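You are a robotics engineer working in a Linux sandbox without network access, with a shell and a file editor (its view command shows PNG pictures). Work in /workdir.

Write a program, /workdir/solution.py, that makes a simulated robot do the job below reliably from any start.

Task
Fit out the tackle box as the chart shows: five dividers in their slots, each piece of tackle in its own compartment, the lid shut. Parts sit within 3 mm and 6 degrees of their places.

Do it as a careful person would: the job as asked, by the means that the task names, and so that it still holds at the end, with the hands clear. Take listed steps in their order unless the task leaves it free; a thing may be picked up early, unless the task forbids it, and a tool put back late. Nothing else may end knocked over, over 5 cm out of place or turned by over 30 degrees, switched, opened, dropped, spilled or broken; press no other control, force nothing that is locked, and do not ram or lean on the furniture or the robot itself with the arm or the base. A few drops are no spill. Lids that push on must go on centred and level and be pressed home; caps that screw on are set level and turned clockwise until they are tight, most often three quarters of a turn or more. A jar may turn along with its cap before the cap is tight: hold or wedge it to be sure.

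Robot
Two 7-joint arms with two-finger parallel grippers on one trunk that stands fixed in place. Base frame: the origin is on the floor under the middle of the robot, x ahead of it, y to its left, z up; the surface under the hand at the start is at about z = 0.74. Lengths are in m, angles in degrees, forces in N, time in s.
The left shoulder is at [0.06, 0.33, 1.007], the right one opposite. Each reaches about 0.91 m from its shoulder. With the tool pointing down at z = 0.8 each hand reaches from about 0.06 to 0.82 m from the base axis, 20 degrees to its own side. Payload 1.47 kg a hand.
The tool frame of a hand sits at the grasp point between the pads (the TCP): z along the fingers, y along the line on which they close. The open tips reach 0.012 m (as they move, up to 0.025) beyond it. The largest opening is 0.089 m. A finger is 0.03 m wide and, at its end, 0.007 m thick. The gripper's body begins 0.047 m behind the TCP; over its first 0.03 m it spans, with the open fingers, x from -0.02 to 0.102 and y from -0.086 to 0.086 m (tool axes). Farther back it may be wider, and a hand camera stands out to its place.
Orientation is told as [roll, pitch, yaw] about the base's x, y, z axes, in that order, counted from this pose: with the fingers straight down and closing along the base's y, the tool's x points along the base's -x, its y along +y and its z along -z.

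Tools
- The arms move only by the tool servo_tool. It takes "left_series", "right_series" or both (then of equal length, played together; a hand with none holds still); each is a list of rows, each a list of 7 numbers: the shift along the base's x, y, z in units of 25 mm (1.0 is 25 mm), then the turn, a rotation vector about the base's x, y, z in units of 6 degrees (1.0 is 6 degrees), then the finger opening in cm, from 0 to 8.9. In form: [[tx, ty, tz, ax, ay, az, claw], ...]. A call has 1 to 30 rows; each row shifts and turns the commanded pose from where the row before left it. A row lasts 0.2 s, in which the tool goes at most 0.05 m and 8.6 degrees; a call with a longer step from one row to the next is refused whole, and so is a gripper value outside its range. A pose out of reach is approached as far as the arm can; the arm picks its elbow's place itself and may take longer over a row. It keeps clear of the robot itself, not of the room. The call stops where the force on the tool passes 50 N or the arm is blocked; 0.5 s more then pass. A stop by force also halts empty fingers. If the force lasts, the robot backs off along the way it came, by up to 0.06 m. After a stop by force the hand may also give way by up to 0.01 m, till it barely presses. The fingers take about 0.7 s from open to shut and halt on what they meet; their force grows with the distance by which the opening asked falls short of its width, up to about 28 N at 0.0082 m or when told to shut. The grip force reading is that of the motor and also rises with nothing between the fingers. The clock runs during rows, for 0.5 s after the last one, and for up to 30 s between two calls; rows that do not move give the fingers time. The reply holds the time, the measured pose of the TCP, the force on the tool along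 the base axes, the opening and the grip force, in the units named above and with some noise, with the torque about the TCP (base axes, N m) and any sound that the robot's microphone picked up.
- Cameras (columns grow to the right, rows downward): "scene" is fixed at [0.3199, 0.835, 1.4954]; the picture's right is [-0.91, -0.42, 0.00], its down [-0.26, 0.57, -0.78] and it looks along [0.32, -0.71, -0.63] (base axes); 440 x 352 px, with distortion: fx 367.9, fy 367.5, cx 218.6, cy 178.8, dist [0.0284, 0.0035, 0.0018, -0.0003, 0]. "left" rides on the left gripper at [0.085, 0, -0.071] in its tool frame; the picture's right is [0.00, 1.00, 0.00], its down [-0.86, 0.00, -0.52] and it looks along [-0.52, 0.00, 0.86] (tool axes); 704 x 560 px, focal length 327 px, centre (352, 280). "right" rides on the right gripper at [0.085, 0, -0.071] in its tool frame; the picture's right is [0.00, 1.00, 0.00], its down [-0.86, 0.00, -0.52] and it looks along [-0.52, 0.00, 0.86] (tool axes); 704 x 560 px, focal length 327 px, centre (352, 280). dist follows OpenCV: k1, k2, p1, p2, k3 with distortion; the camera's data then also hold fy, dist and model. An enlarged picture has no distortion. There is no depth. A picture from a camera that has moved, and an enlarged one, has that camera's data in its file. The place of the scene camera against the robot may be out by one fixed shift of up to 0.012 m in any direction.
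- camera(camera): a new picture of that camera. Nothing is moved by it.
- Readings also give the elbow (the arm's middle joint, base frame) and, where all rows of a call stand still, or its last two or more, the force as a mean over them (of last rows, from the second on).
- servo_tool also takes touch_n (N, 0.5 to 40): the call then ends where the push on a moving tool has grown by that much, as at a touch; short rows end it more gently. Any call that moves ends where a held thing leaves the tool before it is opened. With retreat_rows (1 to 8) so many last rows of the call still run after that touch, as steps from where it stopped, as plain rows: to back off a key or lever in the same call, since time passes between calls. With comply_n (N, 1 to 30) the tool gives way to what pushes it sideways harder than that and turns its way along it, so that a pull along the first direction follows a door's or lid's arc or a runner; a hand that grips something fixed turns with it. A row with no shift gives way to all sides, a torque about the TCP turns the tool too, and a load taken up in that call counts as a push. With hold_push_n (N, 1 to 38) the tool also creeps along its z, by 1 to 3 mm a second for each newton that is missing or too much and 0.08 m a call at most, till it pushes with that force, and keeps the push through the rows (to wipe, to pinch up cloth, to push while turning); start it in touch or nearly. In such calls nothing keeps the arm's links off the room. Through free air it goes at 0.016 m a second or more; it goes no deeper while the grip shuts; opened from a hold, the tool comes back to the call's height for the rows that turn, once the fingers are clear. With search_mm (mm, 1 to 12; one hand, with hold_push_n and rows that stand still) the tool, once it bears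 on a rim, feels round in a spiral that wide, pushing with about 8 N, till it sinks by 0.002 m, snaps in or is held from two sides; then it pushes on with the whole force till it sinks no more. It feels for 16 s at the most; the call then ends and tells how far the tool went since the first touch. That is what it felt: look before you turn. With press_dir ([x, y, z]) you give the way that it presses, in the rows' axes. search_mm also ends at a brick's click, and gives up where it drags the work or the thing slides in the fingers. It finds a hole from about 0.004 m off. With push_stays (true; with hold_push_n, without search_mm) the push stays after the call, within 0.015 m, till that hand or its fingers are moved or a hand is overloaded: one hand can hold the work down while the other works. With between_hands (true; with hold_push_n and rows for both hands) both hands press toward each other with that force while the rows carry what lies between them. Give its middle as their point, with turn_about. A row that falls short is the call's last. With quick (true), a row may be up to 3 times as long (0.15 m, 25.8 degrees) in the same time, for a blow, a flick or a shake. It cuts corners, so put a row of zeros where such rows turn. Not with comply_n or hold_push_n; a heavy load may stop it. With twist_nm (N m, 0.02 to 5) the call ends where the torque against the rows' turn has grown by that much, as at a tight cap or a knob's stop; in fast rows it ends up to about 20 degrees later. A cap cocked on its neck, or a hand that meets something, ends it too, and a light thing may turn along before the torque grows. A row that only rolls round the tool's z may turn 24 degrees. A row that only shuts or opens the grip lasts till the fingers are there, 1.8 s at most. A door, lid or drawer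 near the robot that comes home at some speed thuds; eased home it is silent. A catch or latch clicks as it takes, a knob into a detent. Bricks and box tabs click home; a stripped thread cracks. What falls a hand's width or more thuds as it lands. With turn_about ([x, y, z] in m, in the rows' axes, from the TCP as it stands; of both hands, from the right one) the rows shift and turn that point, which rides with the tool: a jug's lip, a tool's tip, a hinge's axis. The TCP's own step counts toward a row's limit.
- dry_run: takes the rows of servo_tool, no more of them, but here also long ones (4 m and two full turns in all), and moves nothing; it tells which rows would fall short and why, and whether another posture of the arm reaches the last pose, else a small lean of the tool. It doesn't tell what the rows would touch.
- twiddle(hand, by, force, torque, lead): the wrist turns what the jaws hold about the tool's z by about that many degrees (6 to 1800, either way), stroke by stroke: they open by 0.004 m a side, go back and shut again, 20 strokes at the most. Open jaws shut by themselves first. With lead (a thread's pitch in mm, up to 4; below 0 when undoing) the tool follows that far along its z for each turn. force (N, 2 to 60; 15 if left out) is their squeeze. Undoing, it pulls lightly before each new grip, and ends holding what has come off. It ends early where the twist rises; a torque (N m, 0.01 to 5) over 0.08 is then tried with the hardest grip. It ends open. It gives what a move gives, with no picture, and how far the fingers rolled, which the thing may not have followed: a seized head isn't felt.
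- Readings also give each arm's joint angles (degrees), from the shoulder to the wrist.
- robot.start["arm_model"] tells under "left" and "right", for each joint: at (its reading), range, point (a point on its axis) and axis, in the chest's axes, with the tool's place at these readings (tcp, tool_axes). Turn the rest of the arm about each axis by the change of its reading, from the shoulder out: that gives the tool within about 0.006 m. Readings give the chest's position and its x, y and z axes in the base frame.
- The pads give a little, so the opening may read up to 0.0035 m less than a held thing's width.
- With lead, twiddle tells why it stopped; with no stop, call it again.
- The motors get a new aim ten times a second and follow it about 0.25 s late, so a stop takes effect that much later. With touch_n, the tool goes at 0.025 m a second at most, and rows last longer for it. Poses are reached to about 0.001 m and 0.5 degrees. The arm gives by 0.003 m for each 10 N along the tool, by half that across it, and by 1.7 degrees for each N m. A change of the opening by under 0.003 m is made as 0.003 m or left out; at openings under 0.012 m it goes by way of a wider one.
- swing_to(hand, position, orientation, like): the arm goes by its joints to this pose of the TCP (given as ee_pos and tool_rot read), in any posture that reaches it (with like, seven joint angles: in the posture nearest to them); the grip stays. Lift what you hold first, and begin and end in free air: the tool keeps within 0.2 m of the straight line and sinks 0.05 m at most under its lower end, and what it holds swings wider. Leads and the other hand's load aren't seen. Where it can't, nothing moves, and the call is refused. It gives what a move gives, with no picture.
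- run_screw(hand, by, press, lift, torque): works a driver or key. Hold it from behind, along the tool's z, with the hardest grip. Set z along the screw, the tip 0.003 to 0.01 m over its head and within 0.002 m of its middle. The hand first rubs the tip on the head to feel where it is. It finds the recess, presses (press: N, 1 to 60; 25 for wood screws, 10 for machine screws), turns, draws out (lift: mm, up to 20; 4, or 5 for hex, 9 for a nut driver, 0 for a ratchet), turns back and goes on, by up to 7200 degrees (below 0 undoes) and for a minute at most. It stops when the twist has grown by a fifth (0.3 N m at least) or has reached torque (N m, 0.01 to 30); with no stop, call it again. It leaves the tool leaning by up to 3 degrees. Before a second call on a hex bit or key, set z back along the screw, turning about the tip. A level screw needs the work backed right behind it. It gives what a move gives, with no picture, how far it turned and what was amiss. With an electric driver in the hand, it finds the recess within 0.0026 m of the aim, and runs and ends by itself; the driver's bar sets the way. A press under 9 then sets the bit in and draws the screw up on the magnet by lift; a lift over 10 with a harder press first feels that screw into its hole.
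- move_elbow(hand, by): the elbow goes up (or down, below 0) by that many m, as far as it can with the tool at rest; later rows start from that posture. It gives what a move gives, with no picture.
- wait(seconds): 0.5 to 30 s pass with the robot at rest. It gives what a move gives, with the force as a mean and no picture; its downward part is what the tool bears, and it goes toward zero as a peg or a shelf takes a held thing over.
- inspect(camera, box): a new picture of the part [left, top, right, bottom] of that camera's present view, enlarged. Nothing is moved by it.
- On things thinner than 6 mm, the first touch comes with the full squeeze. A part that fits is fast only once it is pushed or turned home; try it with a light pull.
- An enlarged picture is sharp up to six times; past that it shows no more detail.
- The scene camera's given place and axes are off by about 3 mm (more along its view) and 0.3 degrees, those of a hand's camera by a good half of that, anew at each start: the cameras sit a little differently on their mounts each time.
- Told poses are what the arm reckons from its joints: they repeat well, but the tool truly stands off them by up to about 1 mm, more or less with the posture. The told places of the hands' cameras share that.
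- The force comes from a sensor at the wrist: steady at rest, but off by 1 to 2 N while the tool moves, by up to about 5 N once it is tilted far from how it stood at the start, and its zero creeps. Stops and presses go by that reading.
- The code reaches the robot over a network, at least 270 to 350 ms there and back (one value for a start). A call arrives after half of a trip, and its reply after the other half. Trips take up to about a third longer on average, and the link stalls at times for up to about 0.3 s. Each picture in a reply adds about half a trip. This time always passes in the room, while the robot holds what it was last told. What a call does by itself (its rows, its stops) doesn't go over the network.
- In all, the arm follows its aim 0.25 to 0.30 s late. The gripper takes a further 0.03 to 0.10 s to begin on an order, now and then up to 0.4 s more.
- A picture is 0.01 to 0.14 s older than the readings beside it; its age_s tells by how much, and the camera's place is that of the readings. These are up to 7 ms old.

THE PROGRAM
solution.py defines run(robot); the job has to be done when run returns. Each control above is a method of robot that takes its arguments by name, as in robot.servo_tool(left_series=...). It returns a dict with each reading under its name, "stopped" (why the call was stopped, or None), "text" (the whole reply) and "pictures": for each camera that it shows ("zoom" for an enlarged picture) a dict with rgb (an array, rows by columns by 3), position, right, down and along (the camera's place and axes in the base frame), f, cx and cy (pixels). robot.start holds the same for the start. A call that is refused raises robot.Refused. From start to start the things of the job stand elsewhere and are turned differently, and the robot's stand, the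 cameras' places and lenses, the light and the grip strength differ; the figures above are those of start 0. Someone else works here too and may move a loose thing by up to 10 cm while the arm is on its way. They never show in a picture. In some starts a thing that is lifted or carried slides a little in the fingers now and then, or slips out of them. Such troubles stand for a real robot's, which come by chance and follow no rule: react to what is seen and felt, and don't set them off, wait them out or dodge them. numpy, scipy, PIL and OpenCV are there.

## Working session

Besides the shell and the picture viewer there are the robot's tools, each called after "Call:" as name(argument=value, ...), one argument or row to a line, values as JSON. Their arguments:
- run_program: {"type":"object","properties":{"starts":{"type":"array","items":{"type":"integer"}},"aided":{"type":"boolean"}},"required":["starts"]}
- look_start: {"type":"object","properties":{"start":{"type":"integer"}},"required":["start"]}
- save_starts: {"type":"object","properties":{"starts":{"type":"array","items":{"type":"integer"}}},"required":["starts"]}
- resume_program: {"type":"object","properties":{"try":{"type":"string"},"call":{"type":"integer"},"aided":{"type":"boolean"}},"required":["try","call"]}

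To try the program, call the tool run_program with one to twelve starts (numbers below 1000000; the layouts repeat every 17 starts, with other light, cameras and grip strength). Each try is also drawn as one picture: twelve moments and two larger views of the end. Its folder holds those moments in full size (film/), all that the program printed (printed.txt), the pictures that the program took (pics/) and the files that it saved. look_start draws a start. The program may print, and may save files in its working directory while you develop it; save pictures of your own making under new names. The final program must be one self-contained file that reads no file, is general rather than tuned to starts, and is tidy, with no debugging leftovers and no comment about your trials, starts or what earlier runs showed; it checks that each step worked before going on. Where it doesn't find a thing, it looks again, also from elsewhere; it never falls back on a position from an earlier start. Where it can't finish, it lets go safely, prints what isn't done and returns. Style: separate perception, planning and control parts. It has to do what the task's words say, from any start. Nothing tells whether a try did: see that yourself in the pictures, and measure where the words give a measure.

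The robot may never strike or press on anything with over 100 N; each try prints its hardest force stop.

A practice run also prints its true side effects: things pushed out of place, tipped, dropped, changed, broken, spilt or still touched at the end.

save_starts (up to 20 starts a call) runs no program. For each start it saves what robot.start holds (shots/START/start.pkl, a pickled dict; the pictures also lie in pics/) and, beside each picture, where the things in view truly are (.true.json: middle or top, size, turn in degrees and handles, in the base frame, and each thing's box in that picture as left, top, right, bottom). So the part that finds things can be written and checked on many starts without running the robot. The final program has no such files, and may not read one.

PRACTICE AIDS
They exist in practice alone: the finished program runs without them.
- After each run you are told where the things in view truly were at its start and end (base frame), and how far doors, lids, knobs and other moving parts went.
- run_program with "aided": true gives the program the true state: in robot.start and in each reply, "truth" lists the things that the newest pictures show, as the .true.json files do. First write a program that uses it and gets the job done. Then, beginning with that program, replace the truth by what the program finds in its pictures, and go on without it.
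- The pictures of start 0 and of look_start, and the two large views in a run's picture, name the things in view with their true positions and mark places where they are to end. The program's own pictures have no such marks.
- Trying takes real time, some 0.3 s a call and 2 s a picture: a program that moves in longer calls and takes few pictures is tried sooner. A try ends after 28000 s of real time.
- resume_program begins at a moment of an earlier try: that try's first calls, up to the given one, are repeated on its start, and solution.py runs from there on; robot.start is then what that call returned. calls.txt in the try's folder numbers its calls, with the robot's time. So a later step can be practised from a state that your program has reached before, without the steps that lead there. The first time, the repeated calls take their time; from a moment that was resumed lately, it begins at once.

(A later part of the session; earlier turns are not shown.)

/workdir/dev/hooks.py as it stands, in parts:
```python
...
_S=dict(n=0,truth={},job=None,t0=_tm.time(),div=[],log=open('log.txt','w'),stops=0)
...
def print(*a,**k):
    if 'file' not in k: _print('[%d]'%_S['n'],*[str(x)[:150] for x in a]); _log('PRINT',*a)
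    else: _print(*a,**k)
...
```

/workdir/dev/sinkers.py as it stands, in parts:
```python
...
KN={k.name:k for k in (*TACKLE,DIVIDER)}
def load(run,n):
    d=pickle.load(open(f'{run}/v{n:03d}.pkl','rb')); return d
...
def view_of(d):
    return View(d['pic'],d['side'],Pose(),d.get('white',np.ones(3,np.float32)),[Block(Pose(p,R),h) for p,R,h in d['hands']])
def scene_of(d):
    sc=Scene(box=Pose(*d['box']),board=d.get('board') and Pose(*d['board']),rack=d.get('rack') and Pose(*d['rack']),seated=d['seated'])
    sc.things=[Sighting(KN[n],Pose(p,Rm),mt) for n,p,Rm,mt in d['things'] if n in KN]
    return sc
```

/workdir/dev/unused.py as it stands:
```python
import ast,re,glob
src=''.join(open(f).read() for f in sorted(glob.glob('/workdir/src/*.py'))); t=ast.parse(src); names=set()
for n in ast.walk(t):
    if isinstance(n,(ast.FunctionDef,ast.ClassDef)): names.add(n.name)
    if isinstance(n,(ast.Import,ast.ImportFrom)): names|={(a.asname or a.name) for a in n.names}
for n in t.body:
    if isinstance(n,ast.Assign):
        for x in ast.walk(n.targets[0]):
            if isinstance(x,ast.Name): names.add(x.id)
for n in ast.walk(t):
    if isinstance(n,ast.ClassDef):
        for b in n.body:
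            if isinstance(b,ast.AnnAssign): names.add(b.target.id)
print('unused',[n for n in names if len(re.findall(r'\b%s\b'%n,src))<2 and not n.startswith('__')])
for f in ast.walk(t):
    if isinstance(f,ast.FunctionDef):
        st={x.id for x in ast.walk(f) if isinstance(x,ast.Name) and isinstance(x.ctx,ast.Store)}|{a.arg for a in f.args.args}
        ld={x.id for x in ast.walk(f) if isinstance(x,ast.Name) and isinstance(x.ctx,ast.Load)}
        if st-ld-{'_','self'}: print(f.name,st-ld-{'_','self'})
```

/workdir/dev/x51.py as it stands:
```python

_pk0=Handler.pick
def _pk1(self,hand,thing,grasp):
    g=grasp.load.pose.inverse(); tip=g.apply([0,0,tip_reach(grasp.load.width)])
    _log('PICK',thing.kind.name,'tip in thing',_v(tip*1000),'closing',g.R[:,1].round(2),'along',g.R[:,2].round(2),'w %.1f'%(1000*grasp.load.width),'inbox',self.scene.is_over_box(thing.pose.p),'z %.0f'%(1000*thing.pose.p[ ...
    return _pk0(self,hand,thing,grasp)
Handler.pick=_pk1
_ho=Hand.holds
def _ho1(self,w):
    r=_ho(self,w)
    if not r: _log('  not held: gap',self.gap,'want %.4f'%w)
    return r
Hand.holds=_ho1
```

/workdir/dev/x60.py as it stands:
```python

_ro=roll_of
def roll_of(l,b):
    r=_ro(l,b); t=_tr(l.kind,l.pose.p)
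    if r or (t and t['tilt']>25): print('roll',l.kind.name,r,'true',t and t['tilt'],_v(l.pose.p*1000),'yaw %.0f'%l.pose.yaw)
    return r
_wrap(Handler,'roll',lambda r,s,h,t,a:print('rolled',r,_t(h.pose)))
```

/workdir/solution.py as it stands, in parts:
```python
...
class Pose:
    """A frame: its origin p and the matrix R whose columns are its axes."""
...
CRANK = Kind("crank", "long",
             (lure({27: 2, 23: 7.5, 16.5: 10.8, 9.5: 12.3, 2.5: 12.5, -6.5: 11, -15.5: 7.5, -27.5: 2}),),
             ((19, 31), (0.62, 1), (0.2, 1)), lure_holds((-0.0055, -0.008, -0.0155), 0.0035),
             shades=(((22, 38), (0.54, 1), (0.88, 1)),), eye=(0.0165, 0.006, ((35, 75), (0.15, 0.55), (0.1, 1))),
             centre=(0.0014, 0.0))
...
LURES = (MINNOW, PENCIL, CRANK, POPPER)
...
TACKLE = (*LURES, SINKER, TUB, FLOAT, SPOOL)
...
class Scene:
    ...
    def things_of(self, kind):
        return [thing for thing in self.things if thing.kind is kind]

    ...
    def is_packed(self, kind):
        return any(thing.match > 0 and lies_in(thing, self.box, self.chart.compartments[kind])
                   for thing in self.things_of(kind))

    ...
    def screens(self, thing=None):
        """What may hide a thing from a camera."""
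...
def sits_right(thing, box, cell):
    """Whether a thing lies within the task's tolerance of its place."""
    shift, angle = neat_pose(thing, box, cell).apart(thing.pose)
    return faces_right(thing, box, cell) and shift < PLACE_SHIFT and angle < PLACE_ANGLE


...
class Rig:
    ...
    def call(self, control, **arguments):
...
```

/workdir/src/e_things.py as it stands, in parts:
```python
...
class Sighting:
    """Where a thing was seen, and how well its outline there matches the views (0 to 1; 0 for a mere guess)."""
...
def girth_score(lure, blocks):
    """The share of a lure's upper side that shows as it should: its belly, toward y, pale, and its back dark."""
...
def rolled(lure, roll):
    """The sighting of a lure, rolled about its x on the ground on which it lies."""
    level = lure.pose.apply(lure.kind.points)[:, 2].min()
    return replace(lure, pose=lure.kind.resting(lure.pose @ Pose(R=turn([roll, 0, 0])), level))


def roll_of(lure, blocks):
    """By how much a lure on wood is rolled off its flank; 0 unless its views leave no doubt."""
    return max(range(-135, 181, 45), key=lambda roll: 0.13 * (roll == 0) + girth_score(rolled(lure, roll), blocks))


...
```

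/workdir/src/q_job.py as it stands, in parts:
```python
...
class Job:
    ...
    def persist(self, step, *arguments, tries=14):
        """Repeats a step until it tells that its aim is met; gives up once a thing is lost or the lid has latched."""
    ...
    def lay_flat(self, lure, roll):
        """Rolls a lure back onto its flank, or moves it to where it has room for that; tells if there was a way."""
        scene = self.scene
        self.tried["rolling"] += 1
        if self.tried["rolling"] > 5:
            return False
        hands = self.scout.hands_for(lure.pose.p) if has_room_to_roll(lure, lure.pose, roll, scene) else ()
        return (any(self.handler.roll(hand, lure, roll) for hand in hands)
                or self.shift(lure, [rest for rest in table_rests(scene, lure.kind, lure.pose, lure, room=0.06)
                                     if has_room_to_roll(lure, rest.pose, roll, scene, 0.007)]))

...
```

```bash
cd /workdir && python3 - <<'EOF'
def sub(p,old,new):
    s=open(p).read(); assert s.count(old)==1,(p,old,s.count(old)); open(p,'w').write(s.replace(old,new))
sub('src/e_things.py','''    """By how much a lure on wood is rolled off its flank; 0 unless its views leave no doubt."""
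    return max(range(-135, 181, 45), key=lambda roll: 0.13 * (roll == 0) + girth_score(rolled(lure, roll), blocks))
''','''    """By how much a lure on wood is rolled; 0 if it lies flat on either flank, or if its views leave any doubt."""
    scores = {roll: girth_score(rolled(lure, roll), blocks) + 0.13 * (roll % 180 == 0) for roll in range(-180, 180, 45)}
    best = max(scores, key=scores.get)
    return best if best % 180 else 0
''')
sub('src/q_job.py','''        scene = self.scene
        return [f"lining up the {kind.name}" for kind in TACKLE if scene.is_packed(kind) and (
            self.rolls.get(kind) or not sits_right(scene.things_of(kind)[0], scene.box, scene.chart.compartments[kind]))]
''','''        scene = self.scene
        packed = [scene.things_of(kind)[0] for kind in TACKLE if scene.is_packed(kind)]
        return [f"lining up the {thing.kind.name}" for thing in packed
                if self.rolls.get(thing.kind) or not sits_right(thing, scene.box, scene.chart.compartments[thing.kind])]
''')
EOF
cat > dev/x61.py <<'EOF'

def _main(job):
    job.persist(job.get_ready,tries=3)
    T=job.rig.call('camera',camera='scene').get('truth')+_S['last']
    for kind in LURES:
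        if any(kind.name in t['name'] and t['tilt']>25 for t in T):
            job.persist(job.pack,kind,False)
EOF
dev/build.sh dev/hooks.py dev/x51.py dev/x60.py dev/x61.py; python3 -c "import ast;ast.parse(open('solution.py').read())"; awk 'length>120' src/*.py; cat > dev/t_roll2.py <<'EOF'
import sys; sys.path.insert(0,'/workdir/dev')
from sinkers import *
from collections import Counter
C=[c for c in pickle.load(open('/workdir/dev/rolls.pkl','rb')) if not c[5]]; R=Counter()
for run,a,b,name,tilt,inbox,p,Rm in C:
    da,db=load(run,a),load(run,b); th=Sighting(KN[name],Pose(p,Rm),0.8,(view_of(da),view_of(db)))
    R[name,tilt if tilt>25 else 0,roll_of(th,scene_of(db).screens(th))]+=1
print(sorted(R.items()))
EOF
python3 dev/t_roll2.py
```

```text
[(('crank', 0, 0), 101), (('crank', 90, 90), 1), (('crank', 180, 0), 2), (('minnow', 0, 0), 110), (('minnow', 134, 135), 5), (('pencil', 0, 0), 94), (('pencil', 43, -45), 1), (('pencil', 43, 45), 1), (('popper', 0, 0), 128), (('popper', 41, -45), 1), (('popper', 41, 45), 2), (('popper', 90, 0), 1), (('popper', 90, 90), 5), (('popper', 180, 0), 2)]
```

Call:
resume_program(
  try="034_start11",
  call=166,
  aided=true,
)

```text
start 11: the program ran to its end; ended at 680 s after 119 calls; force stops 0; side effects: none; picture: runs/084_start11/film.png
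truly, at the start (base frame, m): tackle box middle [0.638, -0.003, 0.758], turned -93.0 degrees; yellow divider middle [0.605, 0.333, 0.767], turned -91.0 degrees; yellow divider middle [0.604, 0.293, 0.767], turned -91.0 degrees; yellow divider middle [0.604, 0.253, 0.767], turned -91.0 degrees; yellow divider middle [0.603, 0.213, 0.767], turned -91.0 degrees; yellow divider middle [0.602, 0.173, 0.767], turned -91.0 degrees; green minnow lure middle [0.463, -0.209, 0.748], turned 131.0 degrees; pink pencil lure middle [0.614, -0.234, 0.76], turned -96.0 degrees; orange crank lure middle [0.591, -0.351, 0.76], turned -96.0 degrees; red popper lure middle [0.763, -0.297, 0.748], turned -96.0 degrees; bell sinker middle [0.644, -0.358, 0.763], turned -96.0 degrees; purple bead tub middle [0.448, -0.291, 0.751], turned -151.0 degrees; white float middle [0.486, -0.133, 0.748], turned 177.0 degrees; blue leader spool middle [0.736, -0.415, 0.758], turned 115.0 degrees; tackle board middle [0.633, -0.286, 0.75], turned -96.0 degrees; tackle box lid middle [0.772, -0.009, 0.847], turned to 125.0 degrees (shut 0.0, open 125.0)
truly, at the end (base frame, m): tackle box middle [0.638, -0.003, 0.758], turned -93.0 degrees; yellow divider middle [0.605, 0.333, 0.767], turned -91.0 degrees; yellow divider middle [0.604, 0.293, 0.767], turned -91.0 degrees; yellow divider middle [0.604, 0.253, 0.767], turned -91.0 degrees; yellow divider middle [0.603, 0.213, 0.767], turned -91.0 degrees; yellow divider middle [0.602, 0.173, 0.767], turned -91.0 degrees; green minnow lure middle [0.463, -0.209, 0.748], turned 131.0 degrees; pink pencil lure middle [0.614, -0.234, 0.76], turned -96.0 degrees; orange crank lure middle [0.591, -0.351, 0.76], turned -96.0 degrees; red popper lure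 middle [0.637, -0.02, 0.752], turned -93.0 degrees; bell sinker middle [0.644, -0.358, 0.763], turned -96.0 degrees; purple bead tub middle [0.448, -0.291, 0.751], turned -151.0 degrees; white float middle [0.486, -0.133, 0.748], turned 177.0 degrees; blue leader spool middle [0.736, -0.415, 0.758], turned 115.0 degrees; divider board middle [0.604, 0.253, 0.75], turned -91.0 degrees; tackle board middle [0.633, -0.286, 0.75], turned -96.0 degrees
truly, parts that move: tackle box lid turns from 0 (shut) to 125 (open) degrees: 125 at the start, 125 to 125 on the way, 125 at the end
[50] roll popper 90 true 90 777,-301,748 yaw 85
[65] set down popper 490,-0,749
[71] roll popper 90 true 90 490,-0,748 yaw 89
[79] rolled True 466,14,834 y-1 l0
END min -218,-272,-3 y-136 t0 | pen -66,-175,9 y-3 t0 | cra -29,-426,9 y-3 t0 | pop -0,2,1 y0 t0 | sin 25,-259,8 t0 | bea -121,-392,-3 t0 | flo -91,-157,-4 y-90 t19 | lea 173,-330,7 t31 lid [125.0]
[119] Not done: the divider in lane 1, slot 1; the divider in lane 1, slot 4; the divider in lane 2, slot 2; the divider in lane 2, slot 5; the divider in l
calls 119 t 680.0 real 213
```

Call:
resume_program(
  try="079_start507",
  call=247,
  aided=true,
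)

```text
start 507: the program ran to its end; ended at 734 s after 134 calls; force stops 0; side effects: none; picture: runs/085_start507/film.png
truly, at the start (base frame, m): tackle box middle [0.541, 0.023, 0.758], turned -83.0 degrees; yellow divider middle [0.538, 0.349, 0.767], turned -96.0 degrees; yellow divider middle [0.534, 0.309, 0.767], turned -96.0 degrees; yellow divider middle [0.53, 0.269, 0.767], turned -96.0 degrees; yellow divider middle [0.526, 0.229, 0.767], turned -96.0 degrees; yellow divider middle [0.522, 0.19, 0.767], turned -96.0 degrees; green minnow lure middle [0.621, -0.241, 0.76], turned 101.0 degrees; pink pencil lure middle [0.49, -0.235, 0.76], turned -90.0 degrees; orange crank lure middle [0.48, -0.354, 0.76], turned -90.0 degrees; red popper lure middle [0.372, -0.103, 0.748], turned 8.0 degrees; bell sinker middle [0.533, -0.355, 0.763], turned -90.0 degrees; purple bead tub middle [0.656, -0.33, 0.751], turned 122.0 degrees; white float middle [0.471, -0.47, 0.748], turned 83.0 degrees; blue leader spool middle [0.691, -0.153, 0.748], turned -3.0 degrees; tackle box lid middle [0.675, 0.038, 0.847], turned to 125.0 degrees (shut 0.0, open 125.0); divider board middle [0.53, 0.269, 0.75], turned -96.0 degrees
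truly, at the end (base frame, m): tackle box middle [0.538, 0.022, 0.758], turned -84.0 degrees; yellow divider middle [0.477, 0.091, 0.759], turned -84.0 degrees; yellow divider middle [0.534, 0.06, 0.759], turned -84.0 degrees; yellow divider middle [0.592, 0.028, 0.759], turned 97.0 degrees; yellow divider middle [0.488, -0.021, 0.759], turned -83.0 degrees; yellow divider middle [0.546, -0.053, 0.759], turned -83.0 degrees; green minnow lure middle [0.585, 0.086, 0.752], turned -84.0 degrees; pink pencil lure middle [0.598, -0.028, 0.752], turned -83.0 degrees; orange crank lure middle [0.48, -0.354, 0.76], turned -90.0 degrees; red popper lure middle [0.372, -0.103, 0.748], turned 8.0 degrees; bell sinker middle [0.533, -0.355, 0.763], turned -90.0 degrees; purple bead tub middle [0.656, -0.33, 0.751], turned 122.0 degrees; white float middle [0.471, -0.47, 0.748], turned 83.0 degrees; blue leader spool middle [0.691, -0.153, 0.748], turned -3.0 degrees; tackle board middle [0.515, -0.285, 0.75], turned -90.0 degrees; divider board middle [0.53, 0.265, 0.75], turned -95.0 degrees
truly, parts that move: tackle box lid turns from 0 (shut) to 125 (open) degrees: 125 at the start, 125 to 125 on the way, 125 at the end
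[52] roll pencil 135 true 43 498,-235,760 yaw -85
[60] rolled True 527,-233,849 y-174 l0
[66] roll pencil 45 true 43 523,-229,760 yaw 95
[74] rolled True 509,-232,848 y-176 l0
[118] drag pencil True 1 598,-26,837 y97 l0 8s
END min -1,1,1 y0 t0 | pen 0,1,1 y1 t0 | cra -97,-444,9 y-6 t0 | pop -178,-88,-3 y92 t0 | sin -44,-279,8 t0 | bea 135,-457,-3 t0 | flo -64,-501,-4 y167 t19 | lea 188,-114,-3 t0 lid [125.0]
[134] Not done: the divider in lane 1, slot 1; the divider in lane 1, slot 4; the divider in lane 2, slot 2; the divider in lane 2, slot 5; the divider in l
calls 134 t 733.9 real 296
```

Call:
resume_program(
  try="025_start13",
  call=372,
  aided=true,
)

```text
start 13: the program ran to its end; ended at 1042 s after 136 calls; force stops 0; side effects: none; picture: runs/086_start13/film.png
truly, at the start (base frame, m): tackle box middle [0.635, 0.07, 0.758], turned -99.0 degrees; yellow divider middle [0.624, 0.396, 0.767], turned -89.0 degrees; yellow divider middle [0.624, 0.356, 0.767], turned -89.0 degrees; yellow divider middle [0.625, 0.316, 0.767], turned -89.0 degrees; yellow divider middle [0.625, 0.276, 0.767], turned -89.0 degrees; yellow divider middle [0.625, 0.236, 0.767], turned -89.0 degrees; green minnow lure middle [0.473, -0.232, 0.748], turned -120.0 degrees; pink pencil lure middle [0.588, -0.162, 0.76], turned -89.0 degrees; orange crank lure middle [0.579, -0.281, 0.76], turned -89.0 degrees; red popper lure middle [0.456, -0.044, 0.748], turned 119.0 degrees; bell sinker middle [0.632, -0.281, 0.763], turned -89.0 degrees; purple bead tub middle [0.702, -0.224, 0.763], turned -108.0 degrees; white float middle [0.709, -0.352, 0.748], turned -145.0 degrees; blue leader spool middle [0.518, -0.333, 0.758], turned 172.0 degrees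; tackle board middle [0.614, -0.212, 0.75], turned -89.0 degrees; tackle box lid middle [0.768, 0.05, 0.847], turned to 125.0 degrees (shut 0.0, open 125.0)
truly, at the end (base frame, m): tackle box middle [0.629, 0.069, 0.758], turned -98.0 degrees; yellow divider middle [0.587, 0.152, 0.759], turned -98.0 degrees; yellow divider middle [0.635, 0.107, 0.759], turned -97.0 degrees; yellow divider middle [0.683, 0.062, 0.759], turned 81.0 degrees; yellow divider middle [0.619, -0.005, 0.759], turned -98.0 degrees; green minnow lure middle [0.692, 0.118, 0.752], turned -99.0 degrees; pink pencil lure middle [0.677, 0.008, 0.752], turned -98.0 degrees; red popper lure middle [0.456, -0.044, 0.748], turned 119.0 degrees; bell sinker middle [0.632, -0.281, 0.763], turned -89.0 degrees; purple bead tub middle [0.702, -0.224, 0.763], turned -108.0 degrees; white float middle [0.709, -0.352, 0.748], turned -145.0 degrees; blue leader spool middle [0.518, -0.333, 0.758], turned 172.0 degrees; divider board middle [0.628, 0.305, 0.75], turned -80.0 degrees; tackle board middle [0.614, -0.212, 0.75], turned -89.0 degrees
truly, parts that move: tackle box lid turns from 0 (shut) to 125 (open) degrees: 125 at the start, 125 to 125 on the way, 125 at the end
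[61] drag minnow True 8 580,100,842 y81 l0 9s
[77] drag minnow True 10 580,98,837 y82 l0 9s
[93] drag minnow True 7 583,107,837 y-98 l0 8s
END min 2,0,1 y-1 t0 | pen 2,4,1 y0 t0 | cra -114,-85,1 y47 t90 | pop -156,-117,-3 y-143 t0 | bea 167,-375,9 t0 lid [125.0]
[136] Not done: the divider in lane 1, slot 1; the divider in lane 1, slot 4; the divider in lane 2, slot 2; the divider in lane 2, slot 5; the divider in l
calls 136 t 1041.9 real 426
```

```bash
cd /workdir && grep -E "inspect|roll|reply" runs/085_start507/log.txt | cut -c1-140 | head -12; cat > dev/x61.py <<'EOF'

def _main(job):
    job.persist(job.get_ready,tries=3)
    job.persist(job.pack,CRANK,False)
EOF
dev/build.sh dev/hooks.py dev/x51.py dev/x60.py dev/x61.py; python3 -c "import ast;ast.parse(open('solution.py').read())"; awk 'length>120' src/*.py; sed -n '/^def sight_again/,/^def flattened/p' src/e_things.py
```

```text
[52 582s] inspect True pencil m0.87 err 1,1,-1 yaw -180 tilt 0/43  [48, 52]
[52 582s] PRINT roll pencil 135 true 43 498,-235,760 yaw -85
[58 594s]   reply ["stopped in row 8 (right hand): the force on the tool changed by as much as was asked; the commanded pose now lies on the
[60 600s] PRINT rolled True 527,-233,849 y-174 l0
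[66 606s] inspect True pencil m0.86 err 1,1,-1 yaw -0 tilt 0/43  [63, 66]
[66 606s] PRINT roll pencil 45 true 43 523,-229,760 yaw 95
[72 617s]   reply ["stopped in row 8 (right hand): the force on the tool changed by as much as was asked; the commanded pose now lies on the
[74 621s] PRINT rolled True 509,-232,848 y-176 l0
[80 627s] inspect True pencil m0.87 err 1,-0,0 yaw -1 tilt 0/0  [77, 80]
[109 678s] inspect True pencil m0.81 err 1,1,-0 yaw 0 tilt 0/0 OFF 1,2 y1 [104, 108]
[116 696s]   reply ["stopped in row 8 (right hand): the force on the tool changed by as much as was asked; the commanded pose now lies on th
[128 717s] inspect True pencil m0.81 err 1,1,-0 yaw -0 tilt 0/0 OFF 0,1 y0 [123, 127]
def sight_again(views, thing, others, blocks):
    """The best sighting in the views of a thing that is expected at a pose among other things, or None.

    A thing that was just set down most likely lies as it was left.
    """
    kind, standing = thing.kind, stand_sinker(views, thing)
    if standing:
        return standing
    near = [fit_thing(views, kind, thing.pose, slack_of(kind, views), blocks)]
    if kind is DIVIDER:
        near.append(fit_thing(views, kind, flattened(kind, thing.pose), LYING_SLACK, blocks, (0.012, 0.004), np.eye(3)))
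    near = max(near, key=lambda one: one.match)
    trust = 0.15 if thing.match == 0 and kind is not DIVIDER and near.pose.apart(thing.pose)[0] < 0.008 else 0.02
    found = [one for one in search_thing(views, kind, blocks)
             if one.pose.apart(thing.pose)[0] < 0.2 and not any(is_part_of(one, other) for other in others)]
    if kind is DIVIDER and near.match > 0.68:  # Others of its kind may stand near by.
        found = [one for one in found if one.pose.apart(near.pose)[0] < 0.02]
    best = max([near, *found], key=lambda one: one.match + trust * (one is near))
    if best.match + trust * (best is near) < 0.52:
        return None
    return right_way_round(views, best)


def flattened(kind, pose):
```

Call:
resume_program(
  try="025_start13",
  call=372,
  aided=true,
)

```text
start 13: the program ran to its end; ended at 1047 s after 139 calls; force stops 0; side effects: none; picture: runs/087_start13/film.png
truly, at the start (base frame, m): tackle box middle [0.635, 0.07, 0.758], turned -99.0 degrees; yellow divider middle [0.624, 0.396, 0.767], turned -89.0 degrees; yellow divider middle [0.624, 0.356, 0.767], turned -89.0 degrees; yellow divider middle [0.625, 0.316, 0.767], turned -89.0 degrees; yellow divider middle [0.625, 0.276, 0.767], turned -89.0 degrees; yellow divider middle [0.625, 0.236, 0.767], turned -89.0 degrees; green minnow lure middle [0.473, -0.232, 0.748], turned -120.0 degrees; pink pencil lure middle [0.588, -0.162, 0.76], turned -89.0 degrees; orange crank lure middle [0.579, -0.281, 0.76], turned -89.0 degrees; red popper lure middle [0.456, -0.044, 0.748], turned 119.0 degrees; bell sinker middle [0.632, -0.281, 0.763], turned -89.0 degrees; purple bead tub middle [0.702, -0.224, 0.763], turned -108.0 degrees; white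 float middle [0.709, -0.352, 0.748], turned -145.0 degrees; blue leader spool middle [0.518, -0.333, 0.758], turned 172.0 degrees; tackle board middle [0.614, -0.212, 0.75], turned -89.0 degrees; tackle box lid middle [0.768, 0.05, 0.847], turned to 125.0 degrees (shut 0.0, open 125.0)
truly, at the end (base frame, m): tackle box middle [0.632, 0.069, 0.758], turned -98.0 degrees; yellow divider middle [0.589, 0.151, 0.759], turned -98.0 degrees; yellow divider middle [0.637, 0.106, 0.759], turned -98.0 degrees; yellow divider middle [0.685, 0.061, 0.759], turned 81.0 degrees; yellow divider middle [0.573, 0.039, 0.759], turned -98.0 degrees; yellow divider middle [0.621, -0.006, 0.759], turned -98.0 degrees; green minnow lure middle [0.586, 0.09, 0.754], turned -112.0 degrees; pink pencil lure middle [0.679, 0.007, 0.752], turned -98.0 degrees; orange crank lure middle [0.643, 0.145, 0.752], turned -99.0 degrees; red popper lure middle [0.456, -0.044, 0.748], turned 119.0 degrees; bell sinker middle [0.632, -0.281, 0.763], turned -89.0 degrees; purple bead tub middle [0.702, -0.224, 0.763], turned -108.0 degrees; white float middle [0.709, -0.352, 0.748], turned -145.0 degrees; blue leader spool middle [0.518, -0.333, 0.758], turned 172.0 degrees; divider board middle [0.628, 0.305, 0.75], turned -80.0 degrees; tackle board middle [0.614, -0.212, 0.75], turned -89.0 degrees
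truly, parts that move: tackle box lid turns from 0 (shut) to 125 (open) degrees: 125 at the start, 125 to 125 on the way, 125 at the end
[50] roll crank -45 true 90 516,77,748 yaw 125
[66] set down crank 490,150,748
[72] roll crank 90 true 90 488,152,748 yaw 82
[80] rolled True 464,159,836 y172 l0
[125] drag crank True 1 642,147,838 y81 l0 6s
END min -102,-43,3 y-14 t90 | pen 1,2,1 y0 t0 | cra 0,1,1 y-1 t0 | pop -159,-118,-3 y-143 t0 | sin 49,-252,8 t0 | bea 164,-375,9 t0 | lea -3,-338,7 t33 lid [125.0]
[139] Not done: the divider in lane 1, slot 1; the divider in lane 1, slot 4; the divider in lane 2, slot 2; the divider in lane 2, slot 5; the divider in l
calls 139 t 1046.4 real 136
```

```bash
cd /workdir && cat src/*.py > solution.py && cp solution.py dev/final_g.py && wc -l solution.py && awk 'length>120' solution.py | wc -l && python3 dev/unused.py; python3 -c "import ast;ast.parse(open('solution.py').read());print('ok')"; ls src dev | head -150
```

```text
3115 solution.py
0
unused ['run']
ok
dev:
a.png
after.txt
b.png
ba0.py
base.py
before.txt
build.sh
c.png
colstat.py
data.py
drags.py
e1.py
e2.py
e3.py
e4.py
ed.py
fh.pkl
final_a.py
final_b.py
final_c.py
final_d.py
final_e.py
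final_f.py
final_g.py
glare.pkl
hooks.py
ib.pkl
ib.py
inbox.py
jb.py
lg.sh
lib.py
lib_f.py
lib_old.py
m_left0.png
m_left1.png
m_right0.png
m_right1.png
m_scene0.png
m_scene1.png
meas.py
meas2.py
mkres.py
mont.py
r052.txt
r053.txt
r058.txt
r059.txt
r064.txt
r074.txt
reg.py
resume.py
rolls.pkl
rolls.py
sc.py
si.pkl
sinkers.py
t1.py
t133.py
t2.py
t220.py
t220b.py
t3.py
t4.py
t5.py
t_a.py
t_alias.py
t_all.py
t_box.py
t_cf.py
t_chart.py
t_chart2.py
t_chart3.py
t_cmp.py
t_cmp2.py
t_col.py
t_div.py
t_drop.py
t_end.py
t_end2.py
t_fh.py
t_fh2.py
t_fit.py
t_fl.py
t_fl2.py
t_fl3.py
t_flat.py
t_gain.py
t_girth.py
t_glare.py
t_glare2.py
t_ib2.py
t_ib3.py
t_ib4.py
t_ib5.py
t_ib6.py
t_ib7.py
t_inbox.py
t_lab.py
t_lid.py
t_lid2.py
t_lid3.py
t_light.py
t_off.py
t_plan.py
t_rack.py
t_roll.py
t_roll2.py
t_rollest.py
t_search.py
t_seat.py
t_seq.py
t_sh.py
t_show.py
t_si.py
t_si2.py
t_si3.py
t_si4.py
t_si5.py
t_sp.py
t_stray.py
t_tab.py
t_top.py
t_tu2.py
t_tub.py
t_w4.py
t_white.py
t_white2.py
t_white3.py
tile.py
tk.py
trk.py
truth.py
u1.py
u10.py
u2.py
u3.py
u4.py
u5.py
u6.py
u7.py
u8.py
u9.py
unused.py
util.py
vis.py
wb.py
white.pkl
x1.py
```

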